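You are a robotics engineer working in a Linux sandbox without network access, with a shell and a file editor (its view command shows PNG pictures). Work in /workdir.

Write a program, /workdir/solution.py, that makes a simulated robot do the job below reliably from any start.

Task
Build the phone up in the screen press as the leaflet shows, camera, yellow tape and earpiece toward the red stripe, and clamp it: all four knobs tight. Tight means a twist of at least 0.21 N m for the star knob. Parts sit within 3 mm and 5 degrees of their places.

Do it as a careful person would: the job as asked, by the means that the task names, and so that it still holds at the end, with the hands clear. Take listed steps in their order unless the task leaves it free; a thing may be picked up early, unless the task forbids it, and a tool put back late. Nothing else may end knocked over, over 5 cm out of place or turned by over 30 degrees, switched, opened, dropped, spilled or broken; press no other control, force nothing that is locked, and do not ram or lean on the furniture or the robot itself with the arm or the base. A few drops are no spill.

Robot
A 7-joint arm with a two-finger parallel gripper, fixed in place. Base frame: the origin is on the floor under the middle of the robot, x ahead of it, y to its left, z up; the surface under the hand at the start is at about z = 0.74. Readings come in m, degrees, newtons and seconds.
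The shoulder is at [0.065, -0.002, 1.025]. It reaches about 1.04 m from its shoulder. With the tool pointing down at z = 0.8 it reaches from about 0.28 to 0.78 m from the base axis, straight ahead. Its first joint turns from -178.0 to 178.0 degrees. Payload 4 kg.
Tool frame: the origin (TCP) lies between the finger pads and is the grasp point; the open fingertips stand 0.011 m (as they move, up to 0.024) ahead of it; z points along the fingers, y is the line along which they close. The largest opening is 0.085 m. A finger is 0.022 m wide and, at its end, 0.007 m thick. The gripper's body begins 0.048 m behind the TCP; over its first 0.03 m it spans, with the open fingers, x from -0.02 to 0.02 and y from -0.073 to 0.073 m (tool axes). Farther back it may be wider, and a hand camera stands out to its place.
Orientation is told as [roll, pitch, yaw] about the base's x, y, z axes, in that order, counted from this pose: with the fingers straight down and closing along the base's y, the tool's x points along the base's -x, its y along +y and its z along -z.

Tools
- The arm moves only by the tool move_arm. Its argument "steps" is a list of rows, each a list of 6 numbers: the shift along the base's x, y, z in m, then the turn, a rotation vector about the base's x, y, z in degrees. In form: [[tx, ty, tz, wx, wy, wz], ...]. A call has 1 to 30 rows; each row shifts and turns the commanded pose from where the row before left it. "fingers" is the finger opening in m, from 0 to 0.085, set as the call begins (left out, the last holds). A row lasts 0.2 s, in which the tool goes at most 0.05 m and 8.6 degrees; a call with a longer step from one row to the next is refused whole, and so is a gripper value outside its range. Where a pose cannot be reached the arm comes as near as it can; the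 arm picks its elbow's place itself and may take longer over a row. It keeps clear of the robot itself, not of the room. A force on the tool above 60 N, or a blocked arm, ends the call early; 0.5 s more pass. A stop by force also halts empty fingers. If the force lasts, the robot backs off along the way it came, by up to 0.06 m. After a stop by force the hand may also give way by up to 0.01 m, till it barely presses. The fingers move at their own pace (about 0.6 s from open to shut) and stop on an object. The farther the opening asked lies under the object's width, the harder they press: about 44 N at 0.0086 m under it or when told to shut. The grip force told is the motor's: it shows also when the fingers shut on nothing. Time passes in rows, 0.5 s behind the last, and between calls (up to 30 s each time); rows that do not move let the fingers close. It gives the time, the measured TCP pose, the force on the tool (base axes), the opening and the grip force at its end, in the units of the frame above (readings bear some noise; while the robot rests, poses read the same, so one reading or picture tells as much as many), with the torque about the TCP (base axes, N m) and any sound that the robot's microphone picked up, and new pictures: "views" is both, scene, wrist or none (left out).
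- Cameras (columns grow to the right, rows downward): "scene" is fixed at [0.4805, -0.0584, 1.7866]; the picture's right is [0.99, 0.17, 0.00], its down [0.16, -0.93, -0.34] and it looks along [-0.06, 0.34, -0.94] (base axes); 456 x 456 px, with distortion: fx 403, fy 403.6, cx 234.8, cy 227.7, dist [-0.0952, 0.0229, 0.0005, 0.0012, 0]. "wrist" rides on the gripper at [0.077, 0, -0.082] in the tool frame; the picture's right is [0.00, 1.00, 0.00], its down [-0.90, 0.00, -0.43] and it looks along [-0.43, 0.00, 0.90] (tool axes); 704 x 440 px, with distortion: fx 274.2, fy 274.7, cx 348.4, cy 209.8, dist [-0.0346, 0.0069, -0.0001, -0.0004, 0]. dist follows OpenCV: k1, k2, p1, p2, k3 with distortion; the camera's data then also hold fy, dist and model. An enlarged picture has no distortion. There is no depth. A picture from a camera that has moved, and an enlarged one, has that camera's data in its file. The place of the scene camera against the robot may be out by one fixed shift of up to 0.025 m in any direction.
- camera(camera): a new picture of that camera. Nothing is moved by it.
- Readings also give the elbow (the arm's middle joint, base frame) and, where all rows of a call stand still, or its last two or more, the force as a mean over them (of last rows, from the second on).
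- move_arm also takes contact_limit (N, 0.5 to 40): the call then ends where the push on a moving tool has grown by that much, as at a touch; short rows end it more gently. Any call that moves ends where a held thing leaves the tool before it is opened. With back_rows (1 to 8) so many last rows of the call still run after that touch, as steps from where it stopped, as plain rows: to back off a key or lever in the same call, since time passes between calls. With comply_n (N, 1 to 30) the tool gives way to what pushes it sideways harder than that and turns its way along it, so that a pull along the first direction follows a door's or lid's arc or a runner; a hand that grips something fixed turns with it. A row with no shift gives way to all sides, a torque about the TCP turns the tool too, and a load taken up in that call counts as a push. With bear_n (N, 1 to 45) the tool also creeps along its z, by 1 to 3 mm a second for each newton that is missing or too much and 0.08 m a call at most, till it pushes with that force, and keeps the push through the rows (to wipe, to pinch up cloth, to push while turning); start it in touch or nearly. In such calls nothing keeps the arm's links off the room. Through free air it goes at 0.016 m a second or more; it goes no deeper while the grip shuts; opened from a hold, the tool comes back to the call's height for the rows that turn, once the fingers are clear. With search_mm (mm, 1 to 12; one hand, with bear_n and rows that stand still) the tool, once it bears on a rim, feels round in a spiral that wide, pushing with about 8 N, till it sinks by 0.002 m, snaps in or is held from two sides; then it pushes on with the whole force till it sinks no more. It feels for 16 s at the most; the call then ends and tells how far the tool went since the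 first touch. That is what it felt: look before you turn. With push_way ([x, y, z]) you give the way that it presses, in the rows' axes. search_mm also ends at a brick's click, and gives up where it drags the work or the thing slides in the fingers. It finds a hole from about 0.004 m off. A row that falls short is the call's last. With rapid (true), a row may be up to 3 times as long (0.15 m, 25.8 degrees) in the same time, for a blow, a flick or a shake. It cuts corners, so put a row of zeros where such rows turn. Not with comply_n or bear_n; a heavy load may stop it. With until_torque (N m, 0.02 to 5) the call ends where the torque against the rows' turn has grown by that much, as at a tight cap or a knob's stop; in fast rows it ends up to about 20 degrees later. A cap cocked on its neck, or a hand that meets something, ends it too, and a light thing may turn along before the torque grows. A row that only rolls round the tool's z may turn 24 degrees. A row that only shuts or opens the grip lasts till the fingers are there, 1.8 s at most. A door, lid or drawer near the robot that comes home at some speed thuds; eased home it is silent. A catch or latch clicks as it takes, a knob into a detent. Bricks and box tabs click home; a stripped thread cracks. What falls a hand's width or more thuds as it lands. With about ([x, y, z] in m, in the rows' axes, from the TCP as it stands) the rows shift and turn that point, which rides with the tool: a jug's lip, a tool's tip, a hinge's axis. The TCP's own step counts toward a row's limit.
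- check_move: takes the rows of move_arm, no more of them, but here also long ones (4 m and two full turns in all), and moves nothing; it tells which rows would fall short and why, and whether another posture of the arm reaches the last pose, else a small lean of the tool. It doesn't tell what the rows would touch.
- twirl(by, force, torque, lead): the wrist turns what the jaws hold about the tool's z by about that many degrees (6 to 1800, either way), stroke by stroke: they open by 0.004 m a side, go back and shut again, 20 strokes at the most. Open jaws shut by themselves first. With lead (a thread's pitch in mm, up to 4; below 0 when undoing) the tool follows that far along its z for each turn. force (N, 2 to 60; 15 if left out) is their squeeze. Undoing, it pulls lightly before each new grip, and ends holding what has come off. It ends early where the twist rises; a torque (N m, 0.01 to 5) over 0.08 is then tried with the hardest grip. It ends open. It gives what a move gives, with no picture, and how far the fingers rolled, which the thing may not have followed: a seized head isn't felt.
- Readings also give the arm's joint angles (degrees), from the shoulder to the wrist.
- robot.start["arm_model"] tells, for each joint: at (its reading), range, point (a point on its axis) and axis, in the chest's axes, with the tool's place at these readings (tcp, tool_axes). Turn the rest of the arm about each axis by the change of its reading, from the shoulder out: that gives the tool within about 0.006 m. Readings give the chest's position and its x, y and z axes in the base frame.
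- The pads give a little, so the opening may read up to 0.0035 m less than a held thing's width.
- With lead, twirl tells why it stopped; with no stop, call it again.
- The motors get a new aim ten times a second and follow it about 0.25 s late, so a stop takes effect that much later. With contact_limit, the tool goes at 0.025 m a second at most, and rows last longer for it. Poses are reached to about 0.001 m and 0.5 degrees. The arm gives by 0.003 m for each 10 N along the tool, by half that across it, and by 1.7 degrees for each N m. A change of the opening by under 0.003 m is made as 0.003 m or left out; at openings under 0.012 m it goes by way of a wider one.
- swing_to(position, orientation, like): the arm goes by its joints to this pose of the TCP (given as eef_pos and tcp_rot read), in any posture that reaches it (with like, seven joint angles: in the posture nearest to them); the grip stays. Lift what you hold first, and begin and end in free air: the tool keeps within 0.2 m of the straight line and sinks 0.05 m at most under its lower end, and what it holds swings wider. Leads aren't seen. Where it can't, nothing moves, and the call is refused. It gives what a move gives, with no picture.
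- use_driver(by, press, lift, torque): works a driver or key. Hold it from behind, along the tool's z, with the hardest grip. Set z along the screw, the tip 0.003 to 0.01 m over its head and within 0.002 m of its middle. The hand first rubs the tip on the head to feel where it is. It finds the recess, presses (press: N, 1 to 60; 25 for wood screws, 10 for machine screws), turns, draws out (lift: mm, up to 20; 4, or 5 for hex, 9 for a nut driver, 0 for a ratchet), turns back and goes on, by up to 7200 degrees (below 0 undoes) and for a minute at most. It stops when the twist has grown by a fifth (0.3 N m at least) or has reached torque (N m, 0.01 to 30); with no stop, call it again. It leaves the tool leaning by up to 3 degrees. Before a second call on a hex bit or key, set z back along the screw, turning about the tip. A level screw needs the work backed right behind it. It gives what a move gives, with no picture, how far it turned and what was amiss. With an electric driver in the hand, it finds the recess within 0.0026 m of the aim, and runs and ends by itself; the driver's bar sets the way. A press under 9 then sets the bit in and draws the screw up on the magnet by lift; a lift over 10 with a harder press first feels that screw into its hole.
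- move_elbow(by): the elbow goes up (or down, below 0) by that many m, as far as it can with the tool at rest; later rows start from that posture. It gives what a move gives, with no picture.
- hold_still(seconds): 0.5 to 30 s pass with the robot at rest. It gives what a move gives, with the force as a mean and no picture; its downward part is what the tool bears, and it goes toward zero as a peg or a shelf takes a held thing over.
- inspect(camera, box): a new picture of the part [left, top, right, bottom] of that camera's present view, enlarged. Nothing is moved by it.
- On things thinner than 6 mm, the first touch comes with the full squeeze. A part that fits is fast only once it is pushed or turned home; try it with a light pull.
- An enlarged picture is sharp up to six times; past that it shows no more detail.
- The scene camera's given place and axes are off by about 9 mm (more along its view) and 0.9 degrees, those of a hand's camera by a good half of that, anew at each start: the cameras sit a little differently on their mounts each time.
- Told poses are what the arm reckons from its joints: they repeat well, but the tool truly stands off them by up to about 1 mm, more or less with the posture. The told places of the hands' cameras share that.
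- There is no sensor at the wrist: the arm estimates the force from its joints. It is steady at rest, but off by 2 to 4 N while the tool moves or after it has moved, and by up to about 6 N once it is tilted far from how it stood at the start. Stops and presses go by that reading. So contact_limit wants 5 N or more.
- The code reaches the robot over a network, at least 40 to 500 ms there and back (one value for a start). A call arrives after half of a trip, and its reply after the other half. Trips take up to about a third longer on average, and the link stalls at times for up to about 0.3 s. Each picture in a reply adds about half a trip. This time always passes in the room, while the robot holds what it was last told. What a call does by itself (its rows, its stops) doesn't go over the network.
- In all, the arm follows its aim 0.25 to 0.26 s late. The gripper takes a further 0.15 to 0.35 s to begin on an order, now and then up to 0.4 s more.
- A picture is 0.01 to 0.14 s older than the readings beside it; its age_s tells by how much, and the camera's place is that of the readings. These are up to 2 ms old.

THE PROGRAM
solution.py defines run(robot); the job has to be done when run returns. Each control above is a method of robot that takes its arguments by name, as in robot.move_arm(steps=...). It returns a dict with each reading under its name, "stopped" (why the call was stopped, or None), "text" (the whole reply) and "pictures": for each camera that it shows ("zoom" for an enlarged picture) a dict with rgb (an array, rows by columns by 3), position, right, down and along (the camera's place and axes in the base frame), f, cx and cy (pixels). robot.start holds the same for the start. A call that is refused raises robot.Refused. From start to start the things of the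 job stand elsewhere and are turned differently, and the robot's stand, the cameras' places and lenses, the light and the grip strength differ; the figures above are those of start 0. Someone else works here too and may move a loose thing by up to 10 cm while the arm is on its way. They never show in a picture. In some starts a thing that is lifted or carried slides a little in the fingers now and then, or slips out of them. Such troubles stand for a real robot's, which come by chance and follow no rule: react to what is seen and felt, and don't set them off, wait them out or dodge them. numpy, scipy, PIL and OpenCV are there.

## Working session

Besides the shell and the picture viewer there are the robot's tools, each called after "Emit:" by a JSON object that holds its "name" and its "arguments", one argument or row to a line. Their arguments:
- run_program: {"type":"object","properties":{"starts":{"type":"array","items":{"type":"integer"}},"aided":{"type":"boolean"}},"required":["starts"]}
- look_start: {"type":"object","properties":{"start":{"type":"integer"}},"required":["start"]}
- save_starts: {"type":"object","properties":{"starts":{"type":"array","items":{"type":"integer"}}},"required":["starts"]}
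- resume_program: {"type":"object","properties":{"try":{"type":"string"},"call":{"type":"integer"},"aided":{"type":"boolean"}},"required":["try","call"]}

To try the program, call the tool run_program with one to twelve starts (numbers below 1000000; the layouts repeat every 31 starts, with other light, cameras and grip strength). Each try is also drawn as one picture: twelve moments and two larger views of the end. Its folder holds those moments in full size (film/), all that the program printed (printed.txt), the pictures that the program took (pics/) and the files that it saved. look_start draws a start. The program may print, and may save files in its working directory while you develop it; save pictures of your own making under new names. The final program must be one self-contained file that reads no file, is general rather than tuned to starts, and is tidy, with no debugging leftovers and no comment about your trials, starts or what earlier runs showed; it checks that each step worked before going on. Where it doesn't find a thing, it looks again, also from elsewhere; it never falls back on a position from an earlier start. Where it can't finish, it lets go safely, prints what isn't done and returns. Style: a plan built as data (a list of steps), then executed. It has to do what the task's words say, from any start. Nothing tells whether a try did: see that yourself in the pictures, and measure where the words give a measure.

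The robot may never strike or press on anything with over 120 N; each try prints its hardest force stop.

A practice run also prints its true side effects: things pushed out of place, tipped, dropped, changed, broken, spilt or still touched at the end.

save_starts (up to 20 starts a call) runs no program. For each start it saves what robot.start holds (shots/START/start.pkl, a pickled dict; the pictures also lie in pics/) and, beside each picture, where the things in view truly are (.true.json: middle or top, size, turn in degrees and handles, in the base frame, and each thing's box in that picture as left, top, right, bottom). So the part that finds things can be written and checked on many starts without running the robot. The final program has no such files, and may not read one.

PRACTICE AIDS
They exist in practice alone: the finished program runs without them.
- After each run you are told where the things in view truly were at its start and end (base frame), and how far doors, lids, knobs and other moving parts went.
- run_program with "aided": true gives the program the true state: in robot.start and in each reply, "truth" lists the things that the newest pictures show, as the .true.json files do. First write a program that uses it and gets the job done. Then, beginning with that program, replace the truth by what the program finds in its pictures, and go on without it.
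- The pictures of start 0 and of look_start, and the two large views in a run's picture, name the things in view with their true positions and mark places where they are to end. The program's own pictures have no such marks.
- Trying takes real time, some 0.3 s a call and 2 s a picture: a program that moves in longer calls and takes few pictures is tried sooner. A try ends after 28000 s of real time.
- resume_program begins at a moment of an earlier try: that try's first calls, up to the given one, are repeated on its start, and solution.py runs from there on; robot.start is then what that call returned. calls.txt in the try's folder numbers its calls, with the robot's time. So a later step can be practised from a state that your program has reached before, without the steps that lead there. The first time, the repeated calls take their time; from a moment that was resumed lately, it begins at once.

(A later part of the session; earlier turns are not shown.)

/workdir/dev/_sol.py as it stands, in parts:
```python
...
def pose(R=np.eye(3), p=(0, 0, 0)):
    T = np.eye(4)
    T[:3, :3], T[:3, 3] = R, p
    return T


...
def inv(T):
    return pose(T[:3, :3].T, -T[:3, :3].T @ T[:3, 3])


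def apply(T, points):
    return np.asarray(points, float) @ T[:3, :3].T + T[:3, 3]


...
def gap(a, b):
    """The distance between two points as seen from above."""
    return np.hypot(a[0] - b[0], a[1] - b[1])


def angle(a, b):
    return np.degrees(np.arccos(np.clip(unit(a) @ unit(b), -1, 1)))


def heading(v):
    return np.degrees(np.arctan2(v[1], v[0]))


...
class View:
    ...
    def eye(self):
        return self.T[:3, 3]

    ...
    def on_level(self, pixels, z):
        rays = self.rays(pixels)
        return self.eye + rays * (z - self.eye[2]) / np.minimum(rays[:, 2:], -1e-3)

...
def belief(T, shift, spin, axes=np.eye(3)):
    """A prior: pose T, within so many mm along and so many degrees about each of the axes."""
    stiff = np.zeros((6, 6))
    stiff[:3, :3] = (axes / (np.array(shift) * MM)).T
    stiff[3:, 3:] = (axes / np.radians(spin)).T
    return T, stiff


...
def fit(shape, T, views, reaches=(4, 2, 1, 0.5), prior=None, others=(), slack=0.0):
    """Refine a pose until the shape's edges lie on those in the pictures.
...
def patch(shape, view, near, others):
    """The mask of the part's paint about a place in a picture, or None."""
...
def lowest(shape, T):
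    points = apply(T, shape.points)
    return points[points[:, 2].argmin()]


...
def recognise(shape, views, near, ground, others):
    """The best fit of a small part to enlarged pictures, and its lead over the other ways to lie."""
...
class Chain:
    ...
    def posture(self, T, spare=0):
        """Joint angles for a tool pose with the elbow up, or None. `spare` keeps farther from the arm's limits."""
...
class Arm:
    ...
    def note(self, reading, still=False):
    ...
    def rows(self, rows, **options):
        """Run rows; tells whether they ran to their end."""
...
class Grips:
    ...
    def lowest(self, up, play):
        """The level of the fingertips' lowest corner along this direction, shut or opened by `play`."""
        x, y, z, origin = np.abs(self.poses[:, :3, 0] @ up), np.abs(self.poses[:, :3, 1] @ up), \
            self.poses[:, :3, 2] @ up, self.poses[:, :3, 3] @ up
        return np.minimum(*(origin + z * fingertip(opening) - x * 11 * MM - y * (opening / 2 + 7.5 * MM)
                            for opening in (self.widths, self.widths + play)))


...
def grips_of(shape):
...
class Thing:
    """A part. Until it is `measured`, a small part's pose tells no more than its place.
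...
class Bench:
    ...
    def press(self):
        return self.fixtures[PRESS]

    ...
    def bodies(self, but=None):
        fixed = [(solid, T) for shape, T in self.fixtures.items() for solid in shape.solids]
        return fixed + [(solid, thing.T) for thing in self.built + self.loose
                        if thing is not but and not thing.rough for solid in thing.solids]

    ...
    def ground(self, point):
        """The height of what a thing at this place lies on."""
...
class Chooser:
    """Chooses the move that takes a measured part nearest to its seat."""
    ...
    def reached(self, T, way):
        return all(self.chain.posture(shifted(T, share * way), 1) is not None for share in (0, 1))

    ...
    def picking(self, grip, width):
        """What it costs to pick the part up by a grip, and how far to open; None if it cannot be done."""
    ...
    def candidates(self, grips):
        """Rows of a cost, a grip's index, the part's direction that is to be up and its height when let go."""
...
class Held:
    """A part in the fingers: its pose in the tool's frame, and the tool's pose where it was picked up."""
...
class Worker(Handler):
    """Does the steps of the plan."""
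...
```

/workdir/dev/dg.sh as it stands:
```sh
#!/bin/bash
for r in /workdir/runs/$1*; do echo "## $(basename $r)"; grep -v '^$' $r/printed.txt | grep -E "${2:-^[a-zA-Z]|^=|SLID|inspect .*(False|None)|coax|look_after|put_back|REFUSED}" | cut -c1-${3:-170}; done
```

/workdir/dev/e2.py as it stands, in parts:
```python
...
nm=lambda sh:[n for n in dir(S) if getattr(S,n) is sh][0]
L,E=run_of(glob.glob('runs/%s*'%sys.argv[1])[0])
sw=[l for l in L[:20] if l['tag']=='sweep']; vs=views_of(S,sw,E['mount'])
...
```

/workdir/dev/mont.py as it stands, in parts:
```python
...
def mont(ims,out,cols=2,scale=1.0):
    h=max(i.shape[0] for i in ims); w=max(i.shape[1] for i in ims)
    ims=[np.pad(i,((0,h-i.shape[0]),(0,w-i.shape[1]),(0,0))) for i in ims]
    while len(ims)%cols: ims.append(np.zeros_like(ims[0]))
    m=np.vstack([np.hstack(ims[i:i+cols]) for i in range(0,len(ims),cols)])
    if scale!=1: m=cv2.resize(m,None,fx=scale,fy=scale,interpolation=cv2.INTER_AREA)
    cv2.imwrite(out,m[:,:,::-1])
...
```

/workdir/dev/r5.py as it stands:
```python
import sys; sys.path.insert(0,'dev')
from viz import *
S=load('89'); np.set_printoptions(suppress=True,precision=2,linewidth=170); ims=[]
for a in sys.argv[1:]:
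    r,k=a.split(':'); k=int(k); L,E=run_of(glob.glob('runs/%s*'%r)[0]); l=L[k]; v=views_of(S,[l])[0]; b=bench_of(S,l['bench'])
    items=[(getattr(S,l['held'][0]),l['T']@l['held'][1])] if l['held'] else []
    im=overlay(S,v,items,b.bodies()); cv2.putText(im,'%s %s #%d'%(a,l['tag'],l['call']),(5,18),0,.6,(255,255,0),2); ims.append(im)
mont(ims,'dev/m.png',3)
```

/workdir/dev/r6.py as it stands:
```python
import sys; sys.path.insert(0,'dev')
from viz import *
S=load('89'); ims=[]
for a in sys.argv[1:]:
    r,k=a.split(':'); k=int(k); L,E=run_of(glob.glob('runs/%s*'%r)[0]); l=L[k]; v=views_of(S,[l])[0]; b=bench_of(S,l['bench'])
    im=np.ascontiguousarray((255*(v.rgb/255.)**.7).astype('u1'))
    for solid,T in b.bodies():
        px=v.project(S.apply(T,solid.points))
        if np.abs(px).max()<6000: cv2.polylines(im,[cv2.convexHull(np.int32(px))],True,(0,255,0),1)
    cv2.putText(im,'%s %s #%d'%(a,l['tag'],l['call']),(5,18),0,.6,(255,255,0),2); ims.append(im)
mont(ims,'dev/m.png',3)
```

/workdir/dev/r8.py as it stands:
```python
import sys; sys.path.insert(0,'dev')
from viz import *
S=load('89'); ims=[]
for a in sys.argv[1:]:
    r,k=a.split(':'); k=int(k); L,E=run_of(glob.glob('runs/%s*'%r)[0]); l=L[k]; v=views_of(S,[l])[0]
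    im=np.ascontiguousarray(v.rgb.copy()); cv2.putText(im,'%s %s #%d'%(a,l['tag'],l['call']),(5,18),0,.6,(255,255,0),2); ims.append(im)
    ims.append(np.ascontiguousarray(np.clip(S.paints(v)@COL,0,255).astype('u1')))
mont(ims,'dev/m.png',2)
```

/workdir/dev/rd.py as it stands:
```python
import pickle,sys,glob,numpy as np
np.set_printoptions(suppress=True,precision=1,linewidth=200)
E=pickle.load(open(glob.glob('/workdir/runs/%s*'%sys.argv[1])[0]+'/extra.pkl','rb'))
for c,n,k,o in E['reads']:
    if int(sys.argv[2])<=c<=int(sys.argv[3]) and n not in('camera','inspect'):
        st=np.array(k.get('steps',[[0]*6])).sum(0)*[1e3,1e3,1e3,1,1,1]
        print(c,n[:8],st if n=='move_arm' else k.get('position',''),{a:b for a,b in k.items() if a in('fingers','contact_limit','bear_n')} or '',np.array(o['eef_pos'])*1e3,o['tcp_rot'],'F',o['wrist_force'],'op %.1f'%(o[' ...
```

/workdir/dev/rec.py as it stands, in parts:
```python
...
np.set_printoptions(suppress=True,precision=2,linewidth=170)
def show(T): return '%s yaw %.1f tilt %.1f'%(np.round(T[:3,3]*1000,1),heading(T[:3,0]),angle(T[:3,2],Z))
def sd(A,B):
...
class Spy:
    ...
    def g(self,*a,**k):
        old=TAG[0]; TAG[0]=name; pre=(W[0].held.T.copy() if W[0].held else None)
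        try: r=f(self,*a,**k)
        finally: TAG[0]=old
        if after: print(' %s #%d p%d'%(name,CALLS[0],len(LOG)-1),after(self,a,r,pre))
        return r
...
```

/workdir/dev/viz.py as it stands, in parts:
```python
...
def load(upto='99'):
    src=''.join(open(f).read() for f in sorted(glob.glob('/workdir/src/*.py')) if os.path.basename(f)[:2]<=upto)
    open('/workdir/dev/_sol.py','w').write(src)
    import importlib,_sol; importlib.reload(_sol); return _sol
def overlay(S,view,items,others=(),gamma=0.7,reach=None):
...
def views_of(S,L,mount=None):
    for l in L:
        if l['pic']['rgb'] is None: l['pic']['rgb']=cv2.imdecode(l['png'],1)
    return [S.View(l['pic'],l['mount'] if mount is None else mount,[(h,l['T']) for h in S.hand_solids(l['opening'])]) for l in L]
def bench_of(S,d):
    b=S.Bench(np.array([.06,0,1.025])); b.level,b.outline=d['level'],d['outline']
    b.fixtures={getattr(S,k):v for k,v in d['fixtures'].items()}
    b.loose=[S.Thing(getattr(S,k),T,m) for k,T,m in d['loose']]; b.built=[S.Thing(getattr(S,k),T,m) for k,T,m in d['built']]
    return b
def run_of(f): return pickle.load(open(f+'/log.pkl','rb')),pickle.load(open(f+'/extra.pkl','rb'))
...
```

Emit:
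{"name": "run_program", "arguments": {
  "starts": [0,1,3,4,13,7]
}}

```text
start 0: the program ran to its end; ended at 2356 s after 1147 calls; force stops 0; side effects: none; picture: runs/034_start0/film.png
truly, at the start (base frame, m): gold phone housing middle [0.224, 0.453, 0.76], turned -53.0 degrees; blue logic board middle [0.16, 0.588, 0.758], turned -53.0 degrees; flat phone battery middle [0.248, 0.654, 0.758], turned -53.0 degrees; new phone screen middle [0.296, 0.507, 0.758], turned -53.0 degrees; orange pressure pad middle [0.368, 0.561, 0.76], turned -53.0 degrees; blue corner stop middle [0.686, 0.339, 0.751], turned 125.0 degrees; blue corner stop middle [0.725, -0.015, 0.751], turned -98.0 degrees; blue corner stop middle [0.44, 0.233, 0.746], turned -54.0 degrees; blue corner stop middle [0.728, 0.164, 0.759], turned -168.0 degrees; clamp bar middle [0.624, 0.26, 0.761], turned -45.0 degrees; clamp bar middle [0.663, 0.22, 0.761], turned -45.0 degrees; yellow spacer middle [0.537, 0.495, 0.745], turned -157.0 degrees; yellow spacer middle [0.615, 0.454, 0.745], turned -51.0 degrees; yellow spacer middle [0.54, 0.049, 0.745], turned 53.0 degrees; yellow spacer middle [0.472, 0.114, 0.745], turned 92.0 degrees; star knob middle [0.893, 0.102, 0.75], turned -105.0 degrees
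truly, at the end (base frame, m): gold phone housing middle [0.474, 0.361, 0.762], turned -45.0 degrees; new phone screen middle [0.474, 0.36, 0.767], turned -45.0 degrees; orange pressure pad middle [0.475, 0.361, 0.774], turned -45.0 degrees; blue corner stop middle [0.537, 0.337, 0.76], turned -45.0 degrees; blue corner stop middle [0.411, 0.384, 0.76], turned 135.0 degrees; blue corner stop middle [0.451, 0.424, 0.76], turned 45.0 degrees; blue corner stop middle [0.497, 0.297, 0.76], turned -135.0 degrees; clamp bar middle [0.451, 0.383, 0.783], turned 135.0 degrees; clamp bar middle [0.496, 0.337, 0.783], turned -45.0 degrees; yellow spacer middle [0.484, 0.416, 0.793], turned 44.0 degrees; yellow spacer middle [0.464, 0.305, 0.793], turned 158.0 degrees; yellow spacer middle [0.53, 0.371, 0.793], turned 81.0 degrees; star knob middle [0.53, 0.371, 0.808], turned 149.0 degrees; star knob middle [0.418, 0.35, 0.808], turned 53.0 degrees; star knob middle [0.463, 0.305, 0.808], turned 163.0 degrees; star knob middle [0.484, 0.416, 0.808], turned -33.0 degrees

start 1: the program ran to its end; ended at 2200 s after 1171 calls; force stops 0; side effects: none; picture: runs/034_start1/film.png
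truly, at the start (base frame, m): gold phone housing middle [0.144, 0.496, 0.76], turned -41.0 degrees; blue logic board middle [0.053, 0.615, 0.758], turned -41.0 degrees; flat phone battery middle [0.125, 0.698, 0.758], turned -41.0 degrees; new phone screen middle [0.203, 0.564, 0.758], turned -41.0 degrees; orange pressure pad middle [0.262, 0.632, 0.76], turned -41.0 degrees; blue corner stop middle [0.433, 0.447, 0.751], turned 15.0 degrees; blue corner stop middle [0.475, 0.027, 0.751], turned -149.0 degrees; blue corner stop middle [0.375, 0.135, 0.746], turned -69.0 degrees; blue corner stop middle [0.628, -0.029, 0.748], turned -41.0 degrees; clamp bar middle [0.518, 0.295, 0.761], turned -45.0 degrees; clamp bar middle [0.557, 0.256, 0.761], turned -45.0 degrees; yellow spacer middle [0.528, 0.161, 0.753], turned 116.0 degrees; yellow spacer middle [0.662, 0.09, 0.753], turned 14.0 degrees; yellow spacer middle [0.668, 0.217, 0.753], turned -93.0 degrees; yellow spacer middle [0.61, 0.17, 0.753], turned 63.0 degrees; star knob middle [0.339, 0.262, 0.75], turned -76.0 degrees
truly, at the end (base frame, m): gold phone housing middle [0.368, 0.396, 0.762], turned -45.0 degrees; orange pressure pad middle [0.367, 0.395, 0.774], turned 135.0 degrees; blue corner stop middle [0.304, 0.419, 0.76], turned 135.0 degrees; blue corner stop middle [0.431, 0.373, 0.76], turned -45.0 degrees; blue corner stop middle [0.345, 0.459, 0.761], turned 45.0 degrees; blue corner stop middle [0.391, 0.333, 0.76], turned -135.0 degrees; clamp bar middle [0.39, 0.373, 0.783], turned -45.0 degrees; clamp bar middle [0.346, 0.419, 0.783], turned 135.0 degrees; yellow spacer middle [0.378, 0.452, 0.793], turned 45.0 degrees; yellow spacer middle [0.357, 0.341, 0.793], turned -16.0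 degrees; yellow spacer middle [0.312, 0.386, 0.793], turned 95.0 degrees; yellow spacer middle [0.423, 0.406, 0.793], turned -98.0 degrees; star knob middle [0.424, 0.406, 0.811], turned -115.0 degrees; star knob middle [0.378, 0.452, 0.811], turned -104.0 degrees; star knob middle [0.648, 0.312, 0.752], turned 164.0 degrees; star knob middle [0.357, 0.34, 0.811], turned 23.0 degrees

start 3: the program ran to its end; ended at 2562 s after 1241 calls; force stops 0; side effects: none; picture: runs/034_start3/film.png
truly, at the start (base frame, m): gold phone housing middle [0.21, 0.379, 0.76], turned -46.0 degrees; blue logic board middle [0.128, 0.505, 0.758], turned -46.0 degrees; flat phone battery middle [0.207, 0.582, 0.758], turned -46.0 degrees; new phone screen middle [0.274, 0.442, 0.758], turned -46.0 degrees; orange pressure pad middle [0.339, 0.504, 0.76], turned -46.0 degrees; blue corner stop middle [0.715, 0.24, 0.751], turned 62.0 degrees; blue corner stop middle [0.593, -0.049, 0.759], turned -21.0 degrees; blue corner stop middle [0.435, 0.149, 0.751], turned 91.0 degrees; blue corner stop middle [0.511, -0.015, 0.746], turned -14.0 degrees; clamp bar middle [0.624, 0.189, 0.761], turned -45.0 degrees; clamp bar middle [0.663, 0.15, 0.761], turned -45.0 degrees; yellow spacer middle [0.75, -0.118, 0.745], turned -87.0 degrees; yellow spacer middle [0.483, 0.137, 0.745], turned -112.0 degrees; yellow spacer middle [0.873, -0.051, 0.745], turned 27.0 degrees; yellow spacer middle [0.754, -0.047, 0.75], turned 14.0 degrees; star knob middle [0.346, 0.201, 0.75], turned -97.0 degrees
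truly, at the end (base frame, m): gold phone housing middle [0.474, 0.29, 0.762], turned -45.0 degrees; new phone screen middle [0.474, 0.29, 0.767], turned -45.0 degrees; orange pressure pad middle [0.474, 0.29, 0.774], turned -45.0 degrees; blue corner stop middle [0.498, 0.227, 0.76], turned -135.0 degrees; blue corner stop middle [0.451, 0.353, 0.76], turned 46.0 degrees; blue corner stop middle [0.41, 0.313, 0.76], turned 135.0 degrees; blue corner stop middle [0.537, 0.267, 0.76], turned -45.0 degrees; clamp bar middle [0.451, 0.313, 0.783], turned 135.0 degrees; clamp bar middle [0.496, 0.267, 0.783], turned -45.0 degrees; yellow spacer middle [0.462, 0.235, 0.793], turned 170.0 degrees; yellow spacer middle [0.485, 0.346, 0.793], turned 81.0 degrees; yellow spacer middle [0.53, 0.301, 0.793], turned -78.0 degrees; star knob middle [0.53, 0.3, 0.808], turned 20.0 degrees; star knob middle [0.484, 0.346, 0.808], turned -127.0 degrees; star knob middle [0.418, 0.279, 0.808], turned 82.0 degrees; star knob middle [0.463, 0.234, 0.808], turned 91.0 degrees

start 4: the program ran to its end; ended at 1059 s after 566 calls; force stops 0; side effects: none; picture: runs/034_start4/film.png
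truly, at the start (base frame, m): gold phone housing middle [0.196, 0.417, 0.76], turned -54.0 degrees; blue logic board middle [0.133, 0.553, 0.758], turned -54.0 degrees; flat phone battery middle [0.221, 0.619, 0.758], turned -54.0 degrees; new phone screen middle [0.268, 0.471, 0.758], turned -54.0 degrees; orange pressure pad middle [0.341, 0.524, 0.76], turned -54.0 degrees; blue corner stop middle [0.353, 0.267, 0.75], turned 173.0 degrees; blue corner stop middle [0.587, 0.325, 0.751], turned -176.0 degrees; blue corner stop middle [0.394, 0.101, 0.746], turned -19.0 degrees; blue corner stop middle [0.762, -0.041, 0.746], turned 114.0 degrees; clamp bar middle [0.601, 0.234, 0.761], turned -47.0 degrees; clamp bar middle [0.639, 0.193, 0.761], turned -47.0 degrees; yellow spacer middle [0.848, 0.211, 0.745], turned 152.0 degrees; yellow spacer middle [0.5, 0.009, 0.745], turned -166.0 degrees; yellow spacer middle [0.716, -0.133, 0.745], turned -108.0 degrees; yellow spacer middle [0.704, 0.273, 0.749], turned -42.0 degrees; star knob middle [0.354, 0.219, 0.75], turned -50.0 degrees
truly, at the end (base frame, m): gold phone housing middle [0.196, 0.417, 0.76], turned -54.0 degrees; blue logic board middle [0.133, 0.553, 0.758], turned -54.0 degrees; flat phone battery middle [0.221, 0.619, 0.758], turned -54.0 degrees; new phone screen middle [0.268, 0.471, 0.758], turned -54.0 degrees; orange pressure pad middle [0.341, 0.524, 0.76], turned -54.0 degrees; blue corner stop middle [0.415, 0.388, 0.76], turned 45.0 degrees; blue corner stop middle [0.571, 0.083, 0.754], turned -7.0 degrees; clamp bar middle [0.601, 0.234, 0.761], turned -47.0 degrees; clamp bar middle [0.639, 0.193, 0.761], turned -47.0 degrees; yellow spacer middle [0.848, 0.211, 0.745],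 turned 152.0 degrees; yellow spacer middle [0.5, 0.009, 0.745], turned -166.0 degrees; yellow spacer middle [0.716, -0.133, 0.745], turned -108.0 degrees; yellow spacer middle [0.704, 0.273, 0.749], turned -42.0 degrees; star knob middle [0.354, 0.219, 0.75], turned -50.0 degrees; star knob middle [0.847, 0.007, 0.75], turned -22.0 degrees; star knob middle [0.648, 0.116, 0.758], turned -160.0 degrees

start 13: the program ran to its end; ended at 1440 s after 818 calls; force stops 0; side effects: none; picture: runs/034_start13/film.png
truly, at the start (base frame, m): gold phone housing middle [0.253, 0.294, 0.76], turned -44.0 degrees; blue logic board middle [0.169, 0.418, 0.758], turned -44.0 degrees; flat phone battery middle [0.245, 0.497, 0.758], turned -44.0 degrees; new phone screen middle [0.316, 0.359, 0.758], turned -44.0 degrees; orange pressure pad middle [0.378, 0.423, 0.76], turned -44.0 degrees; blue corner stop middle [0.32, 0.111, 0.751], turned 6.0 degrees; blue corner stop middle [0.807, 0.027, 0.759], turned 161.0 degrees; blue corner stop middle [0.476, 0.041, 0.751], turned -43.0 degrees; blue corner stop middle [0.586, -0.134, 0.746], turned -163.0 degrees; clamp bar middle [0.624, 0.119, 0.761], turned -45.0 degrees; clamp bar middle [0.663, 0.079, 0.761], turned -45.0 degrees; yellow spacer middle [0.615, -0.052, 0.753], turned 50.0 degrees; yellow spacer middle [0.677, -0.012, 0.753], turned 140.0 degrees; yellow spacer middle [0.452, 0.07, 0.745], turned 128.0 degrees; yellow spacer middle [0.469, -0.005, 0.749], turned -78.0 degrees; star knob middle [0.525, 0.332, 0.75], turned 121.0 degrees
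truly, at the end (base frame, m): gold phone housing middle [0.473, 0.219, 0.762], turned -45.0 degrees; blue logic board middle [0.502, 0.191, 0.762], turned -45.0 degrees; flat phone battery middle [0.244, 0.497, 0.758], turned -42.0 degrees; new phone screen middle [0.316, 0.359, 0.758], turned -44.0 degrees; orange pressure pad middle [0.378, 0.423, 0.76], turned -44.0 degrees; blue corner stop middle [0.45, 0.282, 0.76], turned 46.0 degrees; blue corner stop middle [0.537, 0.196, 0.76], turned -45.0 degrees; blue corner stop middle [0.497, 0.156, 0.76], turned -134.0 degrees; blue corner stop middle [0.411, 0.243, 0.76], turned 135.0 degrees; clamp bar middle [0.624, 0.119, 0.761], turned -45.0 degrees; clamp bar middle [0.663, 0.079, 0.761], turned -45.0 degrees; yellow spacer middle [0.615, -0.052, 0.753], turned 50.0 degrees; yellow spacer middle [0.677, -0.012, 0.753], turned 140.0 degrees; yellow spacer middle [0.452, 0.07, 0.745], turned 128.0 degrees; yellow spacer middle [0.469, -0.005, 0.749], turned -78.0 degrees; star knob middle [0.525, 0.332, 0.75], turned 121.0 degrees

start 7: the program ran to its end; ended at 2613 s after 1264 calls; force stops 0; side effects: none; picture: runs/034_start7/film.png
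truly, at the start (base frame, m): gold phone housing middle [0.254, 0.357, 0.76], turned -46.0 degrees; blue logic board middle [0.173, 0.483, 0.758], turned -46.0 degrees; flat phone battery middle [0.252, 0.56, 0.758], turned -46.0 degrees; new phone screen middle [0.319, 0.419, 0.758], turned -46.0 degrees; orange pressure pad middle [0.383, 0.482, 0.76], turned -46.0 degrees; blue corner stop middle [0.515, -0.011, 0.751], turned -27.0 degrees; blue corner stop middle [0.405, 0.176, 0.751], turned 58.0 degrees; blue corner stop middle [0.843, 0.049, 0.759], turned 104.0 degrees; blue corner stop middle [0.489, 0.162, 0.746], turned 155.0 degrees; clamp bar middle [0.624, 0.189, 0.761], turned -45.0 degrees; clamp bar middle [0.663, 0.15, 0.761], turned -45.0 degrees; yellow spacer middle [0.467, 0.07, 0.75], turned 53.0 degrees; yellow spacer middle [0.755, 0.103, 0.753], turned -35.0 degrees; yellow spacer middle [0.753, -0.164, 0.745], turned -167.0 degrees; yellow spacer middle [0.769, -0.042, 0.749], turned -134.0 degrees; star knob middle [0.796, -0.106, 0.75], turned 129.0 degrees
truly, at the end (base frame, m): gold phone housing middle [0.474, 0.289, 0.762], turned -45.0 degrees; new phone screen middle [0.474, 0.29, 0.767], turned -45.0 degrees; orange pressure pad middle [0.474, 0.29, 0.774], turned 135.0 degrees; blue corner stop middle [0.411, 0.313, 0.76], turned 134.0 degrees; blue corner stop middle [0.498, 0.227, 0.76], turned -135.0 degrees; blue corner stop middle [0.537, 0.267, 0.76], turned -45.0 degrees; blue corner stop middle [0.45, 0.353, 0.76], turned 45.0 degrees; clamp bar middle [0.451, 0.312, 0.783], turned -45.0 degrees; clamp bar middle [0.496, 0.267, 0.783], turned -46.0 degrees; yellow spacer middle [0.529, 0.3, 0.793], turned 35.0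 degrees; yellow spacer middle [0.463, 0.234, 0.793], turned -134.0 degrees; yellow spacer middle [0.485, 0.345, 0.793], turned 115.0 degrees; star knob middle [0.463, 0.234, 0.808], turned 89.0 degrees; star knob middle [0.53, 0.3, 0.808], turned 38.0 degrees; star knob middle [0.484, 0.346, 0.808], turned 150.0 degrees; star knob middle [0.418, 0.279, 0.808], turned -48.0 degrees
```

```bash
cd /workdir; dev/dg.sh 034 '^[a-zA-Z]|inspect .*(False|None)|coax|look_after|put_back|REFUSED|left the|examine.*False' 150 | grep -v '^done' | uniq -c | cut -c5-
```

```text
  1 ## 034_start0
  2    REFUSED swing_to it found no way there; nothing moved
  1 t 2356.0 real 1142.1196691989899 cpu 84.971305868
  1 ## 034_start1
  1    #296 move_arm {'contact_limit': 20} -> stopped in row 5: the held thing left the tool; the commanded pose is now the measured one [144.1 496.9 785.
  1  look_after #299 p80 
  1 housing: the part slipped out of the fingers; trying again
  1    #768 swing_to {} -> the held thing left the tool; the commanded pose is now the measured one [610.2 170.4 834.7] F [1.6, 2.9, -2.1] M [-0.54, 0.17,
  1  look_after #776 p217 
  1 spacers: the part slipped out of the fingers; trying again
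  1  examine_small #936 p264 KNOB False [650.1 314.6 752. ] yaw 0.0 tilt 0.0
  1  examine_small #1078 p305 KNOB False [721.5 319.2 752. ] yaw 0.0 tilt 0.0
  1  examine_small #1112 p317 KNOB False [650.2 314.8 752. ] yaw 0.0 tilt 0.0
  1  examine_small #1136 p325 KNOB False [421.9 195.9 773. ] yaw 0.0 tilt 0.0
  1  examine_small #1170 p337 KNOB False [407.9 470.7 752. ] yaw 0.0 tilt 0.0
  1 stopped: the part is nowhere in sight
  1 not done: star knobs, clamp
  1 t 2200.2 real 1067.9028706550598 cpu 128.364263932
  1 ## 034_start13
  1 battery: no clear way for the arm; trying again
  1  put_back #382 p110 
  1 battery: no clear way for the arm; trying again
  1  put_back #411 p115 
  1 battery: no clear way for the arm; trying again
  1  put_back #440 p120 
  1 battery: no clear way for the arm; trying again
  1  put_back #469 p125 
  1 battery: no clear way for the arm; trying again
  1  put_back #498 p130 
  1 battery: no clear way for the arm; trying again
  1  put_back #527 p135 
  1 battery: no clear way for the arm; trying again
  1  put_back #556 p140 
  1 battery: no clear way for the arm; trying again
  1  put_back #585 p145 
  1 battery: no clear way for the arm; trying again
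  1  put_back #614 p150 
  1 battery: no clear way for the arm; trying again
  1  put_back #643 p155 
  1 battery: no clear way for the arm; trying again
  1  put_back #672 p160 
  1 battery: no clear way for the arm; trying again
  1  put_back #701 p165 
  1 battery: no clear way for the arm; trying again
  1  put_back #730 p170 
  1 battery: no clear way for the arm; trying again
  1  put_back #759 p175 
  1 battery: no clear way for the arm; trying again
  1  put_back #788 p180 
  1 battery: no clear way for the arm; trying again
  1 stopped: too many tries
  1 not done: battery, screen, pressure pad, clamp bars, spacers, star knobs, clamp
  1  put_back #817 p185 
  1 t 1439.4 real 633.805112361908 cpu 50.805627679
  1 ## 034_start3
  1    #688 swing_to {} -> the held thing left the tool; the commanded pose is now the measured one [761.3  86.3 823. ] F [-0.5, -0.8, -2.5] M [0.14, -0.3
  1  look_after #696 p200 
  1 spacers: the part slipped out of the fingers; trying again
  1 t 2562.1 real 1286.805911064148 cpu 96.558403153
  1 ## 034_start4
  3    REFUSED swing_to it found no way there; nothing moved
 33 corner stops: the part cannot be gripped where it lies; trying again
  1 stopped: too many tries
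  1 not done: corner stops, housing, logic board, battery, screen, pressure pad, clamp bars, spacers, star knobs, clamp
  1 t 1058.5 real 594.5385813713074 cpu 154.835061609
  1 ## 034_start7
  1 t 2613.4 real 1294.8738219738007 cpu 104.867059274
```

```bash
cd /workdir; python3 dev/r8.py 034_start1:260 034_start1:261 034_start1:262 034_start1:263 034_start1:264; grep -v '^$' runs/034_start4/printed.txt | grep -E 'examine|choose|cannot|let_go|inspect' | head -30 | cut -c1-170;  grep -v '^$' runs/034_start13/printed.txt | sed -n '/done: logic/,+14p' | cut -c1-170
```

```text
 examine_small #49 p16 STOP True [583.5 321.1 750.7] yaw 4.2 tilt 0.0
 choose #49 p16 w21+12 0>0 seat
 let_go #79 [ 65.7 -32.9   0.2] yaw 90.2 tilt 0.0 F [-0.5 -1.4  4.6]
 inspect #91 p27 True
 examine_small #102 p32 STOP True [356.7 271.9 747.2] yaw -48.5 tilt 90.0
 choose #102 p32 w21+12 40>47 down [ 25.5 643.6 756.9] yaw 165.9 tilt 21.1
 let_go #126 [-516.7  -65.1   -2.1] yaw -149.5 tilt 20.9 F [-0.6  0.7  1.7]
 examine_small #141 p38 STOP True [ 19.  640.8 750.2] yaw 165.7 tilt 42.7
 choose #141 p38 w30+12 23>20 seat
 let_go #172 [65.5 31.8  0. ] yaw -180.0 tilt 0.2 F [ 1.8 -2.4  2. ]
 inspect #184 p49 True
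 examine_small #191 p52 STOP True [756.7 -38.6 750.2] yaw -66.1 tilt 42.7
 choose #191 p52 w30+12 2>42 down [673.4  39.7 762.2] yaw -35.5 tilt 26.7
 let_go #211 [368.2 -39.3   3. ] yaw 9.0 tilt 26.8 F [0.4 0.4 0.7]
 examine_small #224 p58 STOP True [683.3  42.7 758.2] yaw -70.9 tilt 42.7
 choose #224 p58 w21+6 29>17 down [585.3  83.9 760.6] yaw 172.4 tilt 44.5
 let_go #245 [274.6 -69.8   1.3] yaw -143.2 tilt 44.5 F [ 1.3 -1.6  1.3]
 examine_small #257 p64 STOP True [575.4  88.2 758.2] yaw 173.7 tilt 42.7
corner stops: the part cannot be gripped where it lies; trying again
 examine_small #264 p67 STOP True [575.4  88.2 758.2] yaw 173.5 tilt 42.7
corner stops: the part cannot be gripped where it lies; trying again
 examine_small #271 p70 STOP True [575.3  88.1 758.2] yaw 173.4 tilt 42.7
corner stops: the part cannot be gripped where it lies; trying again
 examine_small #278 p73 STOP True [575.4  88.  758.2] yaw 173.4 tilt 42.7
corner stops: the part cannot be gripped where it lies; trying again
 examine_small #285 p76 STOP True [575.5  88.1 758.2] yaw 173.4 tilt 42.7
corner stops: the part cannot be gripped where it lies; trying again
 examine_small #292 p79 STOP True [399.4 105.3 750.2] yaw 161.0 tilt 42.7
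 choose #292 p79 w21+6 29>14 down [646.   17.1 758.8] yaw 117.8 tilt 26.7
 let_go #313 [364.6 -74.4   0.1] yaw 162.5 tilt 26.6 F [ 1.2 -0.2  0.6]
done: logic board
 examine_flat #362 p108 BATTERY True [244.2 497.3 756.4] yaw -43.7 tilt 0.0 0.80
 choose #362 p108 w56+12 0>0 seat
 regard #373 p110 0.68 [-1.53 -0.02  0.    0.    0.01 -0.04]
 pick #375 p110 op 56.7 grip 27
battery: no clear way for the arm; trying again
 let_go #379 [-358.1   38.8   -1.8] yaw 0.9 tilt 0.1 F [-1.6  2.2 -1.8]
 put_back #382 p110 
 examine_flat #391 p113 BATTERY True [244.1 497.  756.4] yaw -43.7 tilt 0.0 0.91
 choose #391 p113 w56+12 0>0 seat
 regard #402 p115 0.98 [-0.22 -0.03  0.    0.01  0.02 -0.3 ]
 pick #404 p115 op 56.7 grip 27
battery: no clear way for the arm; trying again
 let_go #408 [-358.1   37.2   -1.6] yaw 1.0 tilt 0.1 F [-1.  -0.1  1. ]
 put_back #411 p115 Traceback (most recent call last):
  File "/workdir/dev/r8.py", line 5, in <module>
    r,k=a.split(':'); k=int(k); L,E=run_of(glob.glob('runs/%s*'%r)[0]); l=L[k]; v=views_of(S,[l])[0]
                                                                          ~^^^
IndexError: list index out of range
```

View /workdir/dev/m.png

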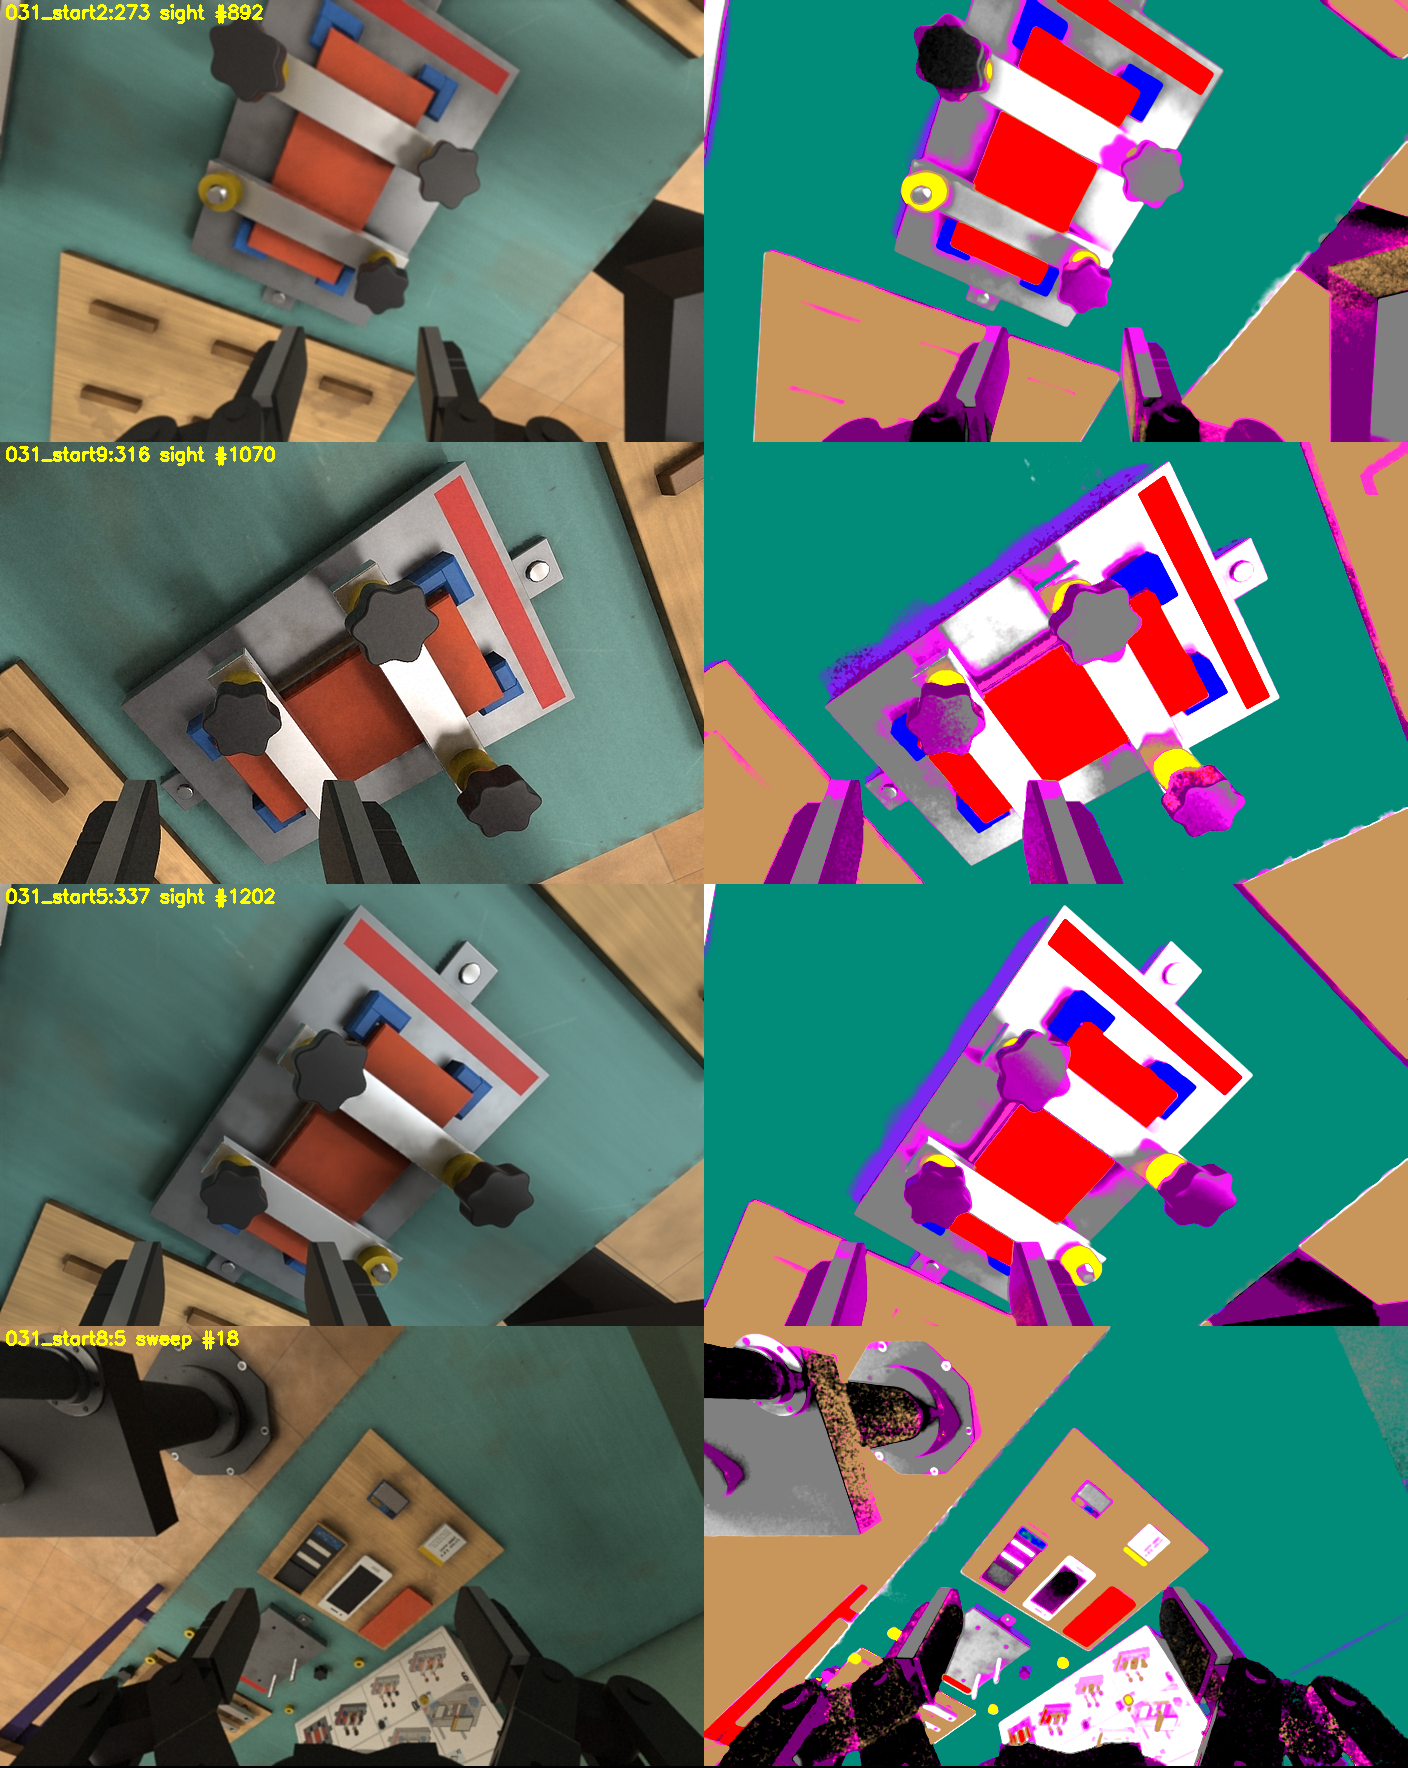

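```bash
cd /workdir; sed -i "s/glob.glob('runs\/%s\*'%r)\[0\]/sorted(glob.glob('runs\/%s*'%r))[0]/" dev/r5.py dev/r6.py dev/r8.py; sed -i "s/glob.glob('\/workdir\/runs\/%s\*'%sys.argv\[1\])\[0\]/sorted(glob.glob('\/workdir\/runs\/%s*'%sys.argv[1]))[0]/" dev/rd.py dev/mkres.py; sed -i "s/glob.glob('runs\/%s\*'%sys.argv\[1\])\[0\]/sorted(glob.glob('runs\/%s*'%sys.argv[1]))[0]/" dev/e2.py; cat dev/mont.py; python3 dev/r8.py 034_start1:260 034_start1:261 034_start1:262 034_start1:263; python3 -c "
import cv2; im=cv2.imread('dev/m.png'); cv2.imwrite('dev/m.png',cv2.resize(im,None,fx=.6,fy=.6,interpolation=cv2.INTER_AREA))"
```

```text
import cv2,numpy as np,pickle,sys
def mont(ims,out,cols=2,scale=1.0):
    h=max(i.shape[0] for i in ims); w=max(i.shape[1] for i in ims)
    ims=[np.pad(i,((0,h-i.shape[0]),(0,w-i.shape[1]),(0,0))) for i in ims]
    while len(ims)%cols: ims.append(np.zeros_like(ims[0]))
    m=np.vstack([np.hstack(ims[i:i+cols]) for i in range(0,len(ims),cols)])
    if scale!=1: m=cv2.resize(m,None,fx=scale,fy=scale,interpolation=cv2.INTER_AREA)
    cv2.imwrite(out,m[:,:,::-1])
if __name__=='__main__':
    L=pickle.load(open(sys.argv[1],'rb')); idx=[int(a) for a in sys.argv[3].split(',')]
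    mont([L[i]['pic']['rgb'] for i in idx],sys.argv[2],int(sys.argv[4]) if len(sys.argv)>4 else 2)
```

View /workdir/dev/m.png

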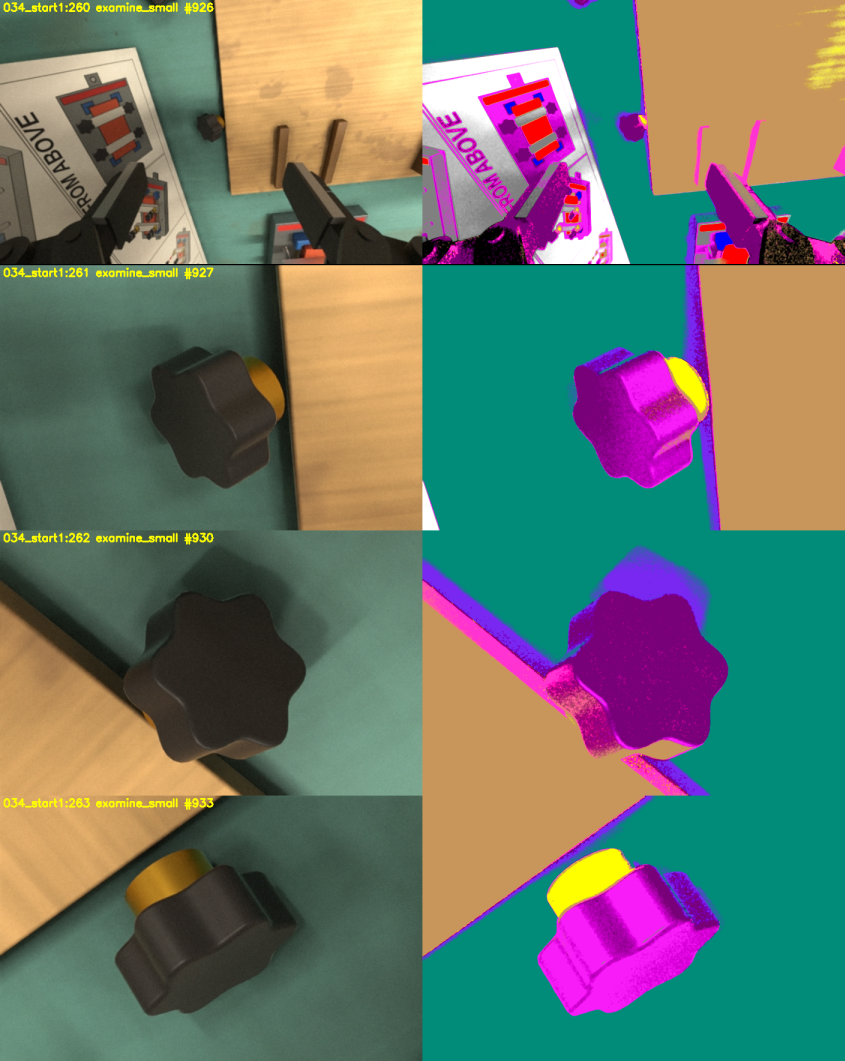

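```bash
cd /workdir; cat > dev/e3.py <<'EOF'
# e3.py RUN first last SHAPE : replay recognise
import sys,time; sys.path.insert(0,'dev')
from viz import *
S=load('89'); np.set_printoptions(suppress=True,precision=1,linewidth=170)
L,E=run_of(sorted(glob.glob('runs/%s*'%sys.argv[1]))[0]); a,z=int(sys.argv[2]),int(sys.argv[3]); sh=getattr(S,sys.argv[4])
vs=views_of(S,L[a:z+1]); b=bench_of(S,L[a]['bench']); c=vs[0].on_level([vs[0].size/2],.755)[0]
th=min((t for t in b.loose if t.shape is sh),key=lambda t:S.gap(t.middle,c))
for n in range(2,len(vs)+1):
    t=time.time(); r,lead=S.recognise(sh,vs[:n],th.middle,b.ground,b.bodies(th))
    f=S.fit(sh,r.T,vs[:n],(.5,),S.belief(r.T,(1,1,1),(1,1,1)),b.bodies(th),.4)
    print(n,'%.2f lead %.2f edges %.2f'%(r.score,lead,f.score),r.T[:3,3]*1e3,'tilt %.1f'%S.angle(r.T[:3,2],S.Z),'foot',S.lowest(sh,r.T)*1e3,'ground %.1f'%(b.ground(S.lowest(sh,r.T))*1e3),'%.1fs'%(time.time()-t))
ims=[]
for v in vs:
    im=overlay(S,v,[(sh,r.T)],b.bodies(th)); m=S.patch(sh,v,th.middle,b.bodies(th))
    if m is not None: cv2.drawContours(im,cv2.findContours(np.uint8(m),0,1)[0],-1,(255,0,255),1)
    ims.append(im)
mont(ims,'dev/m.png',2,.7)
EOF
python3 dev/e3.py 034_start1 261 264 KNOB
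```

```text
2 0.48 lead 0.14 edges 0.32 [650.3 314.5 740.2] tilt 1.9 foot [643.8 311.  740. ] ground 740.0 2.5s
3 0.47 lead 0.11 edges 0.27 [649.2 313.6 739.9] tilt 4.1 foot [648.8 321.  739.4] ground 740.0 3.4s
4 0.47 lead 0.05 edges 0.28 [649.1 311.6 740.4] tilt 2.5 foot [643.4 316.4 740. ] ground 740.0 4.3s
```

View /workdir/dev/m.png

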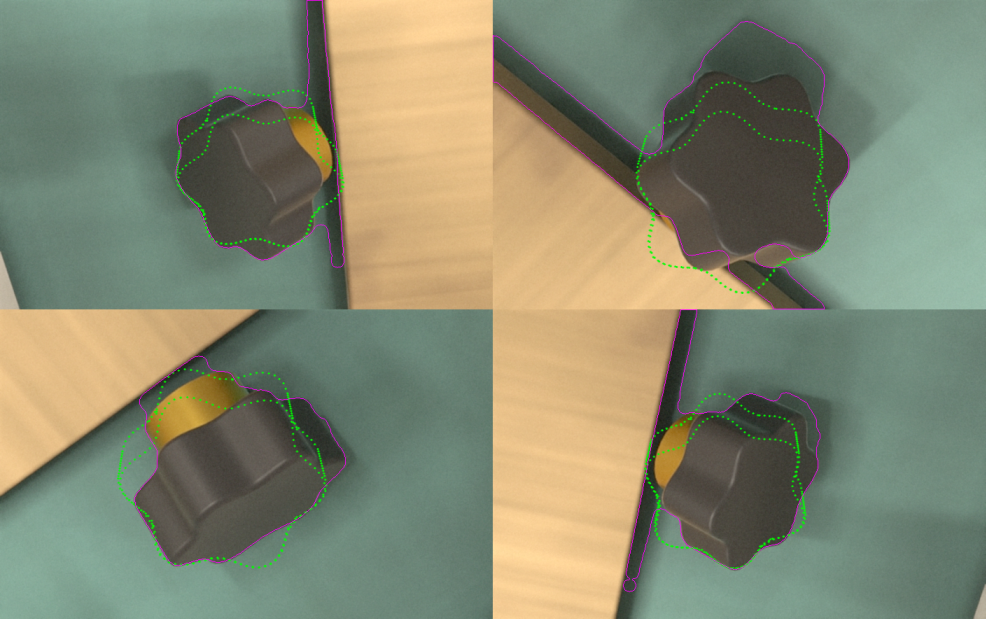

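```bash
cd /workdir; cat > dev/off.py <<'EOF'
import sys,time; sys.path.insert(0,'/workdir/dev')
from viz import *
S=load('89'); np.set_printoptions(suppress=True,precision=1,linewidth=170)
nm=lambda sh:[n for n in dir(S) if getattr(S,n) is sh][0]
def get(r): return run_of(sorted(glob.glob('/workdir/runs/%s*'%r))[0])
class Rob:
    def __init__(s,start): s.start=start
def worker(L,E,k):
    w=S.Worker(Rob(E['start'])); b=bench_of(S,L[k]['bench']); b.shoulder=w.bench.shoulder; b.spots=E['bench']['spots']; w.bench=b
    a=w.arm; a.mount,a.offset,a.camera=E['mount'],E['offset'],E['camera']
    return w
def at_call(w,E,c):
    o=[r for r in E['reads'] if r[0]<=c][-1][3]; w.arm.note(dict(o,stopped=None)); w.arm.aim=w.arm.T
def show(T): return '%s yaw %.1f tilt %.1f'%(np.round(T[:3,3]*1000,1),S.heading(T[:3,0]),S.angle(T[:3,2],S.Z))
def step_of(sh): return [s for s in S.PLAN if getattr(s,'shape',None) is sh][0]
EOF
cat > dev/e4.py <<'EOF'
from off import *
L,E=get('034_start4'); w=worker(L,E,65); b=w.bench
th=min(b.loose,key=lambda t:S.gap(t.middle,[.575,.088])); print(show(th.T),'in rack',S.apply(S.inv(b.fixtures[S.RACK]),th.middle)*1e3,'floor',[b.ground(th.middle+.015*v) for v in (S.X,-S.X,S.Y,-S.Y)])
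print([(nm(t.shape),round(S.gap(t.middle,th.middle)*1e3)) for t in b.loose if S.gap(t.middle,th.middle)<.1])
ch=S.Chooser(w.arm.chain,b,th,step_of(S.STOP)); g=S.grips_of(S.STOP); rows=ch.candidates(g); ks=list(dict.fromkeys(rows[:,1].astype(int))); print(len(rows),len(ks),'spots',np.array(ch.spots)*1e3)
reach=[k for k in ks if ch.reached(th.T@g.poses[k],-S.APPROACH*(th.T@g.poses[k])[:3,2])]; print('reached',len(reach))
ok=[k for k in reach if ch.picking(g.poses[k],g.widths[k])]; print('pickable',len(ok))
L,E=get('034_start13'); w=worker(L,E,110); b=w.bench; at_call(w,E,375)
th=S.Thing(S.BATTERY,np.eye(4)); w.held=S.Held(th,L[110]['held'][1],.0564,w.arm.T)
print(show(w.arm.T),w.arm.joints)
goal=b.press@step_of(S.BATTERY).seats[0]; gate=S.pose(goal[:3,:3],S.apply(b.press,[-(0.05+.0282),0,.033]))@S.inv(w.held.T)
print(show(gate),w.arm.chain.posture(gate),w.arm.chain.posture(goal@S.inv(w.held.T)))
EOF
cd dev; python3 e4.py; cd ..; python3 dev/r6.py 034_start4:62 034_start4:63
```

```text
[575.4  88.2 758.2] yaw 173.7 tilt 42.7 in rack [-24.1 -76.9  14.1] floor [np.float64(0.7492530345550957), np.float64(0.7622527903689686), np.float64(0.7492530345550957), np.float64(0.7622527903689686)]
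[('KNOB', 86), ('STOP', 0)]
79114 1194 spots [[580.   79.9 749.3]
 [540.  119.9 749.3]
 [620.   39.9 749.3]
 [ 20.  639.9 741.2]]
reached 1060
pickable 0
[244.9 497.6 800.1] yaw -133.7 tilt 179.9 [ 66.6  45.4  -4.6  87.1   4.3  47.6 153.6]
[417.6 274.3 804.7] yaw -134.6 tilt 180.0 None [  29.5   41.8    0.   102.4    0.    35.8 -164.1]
```

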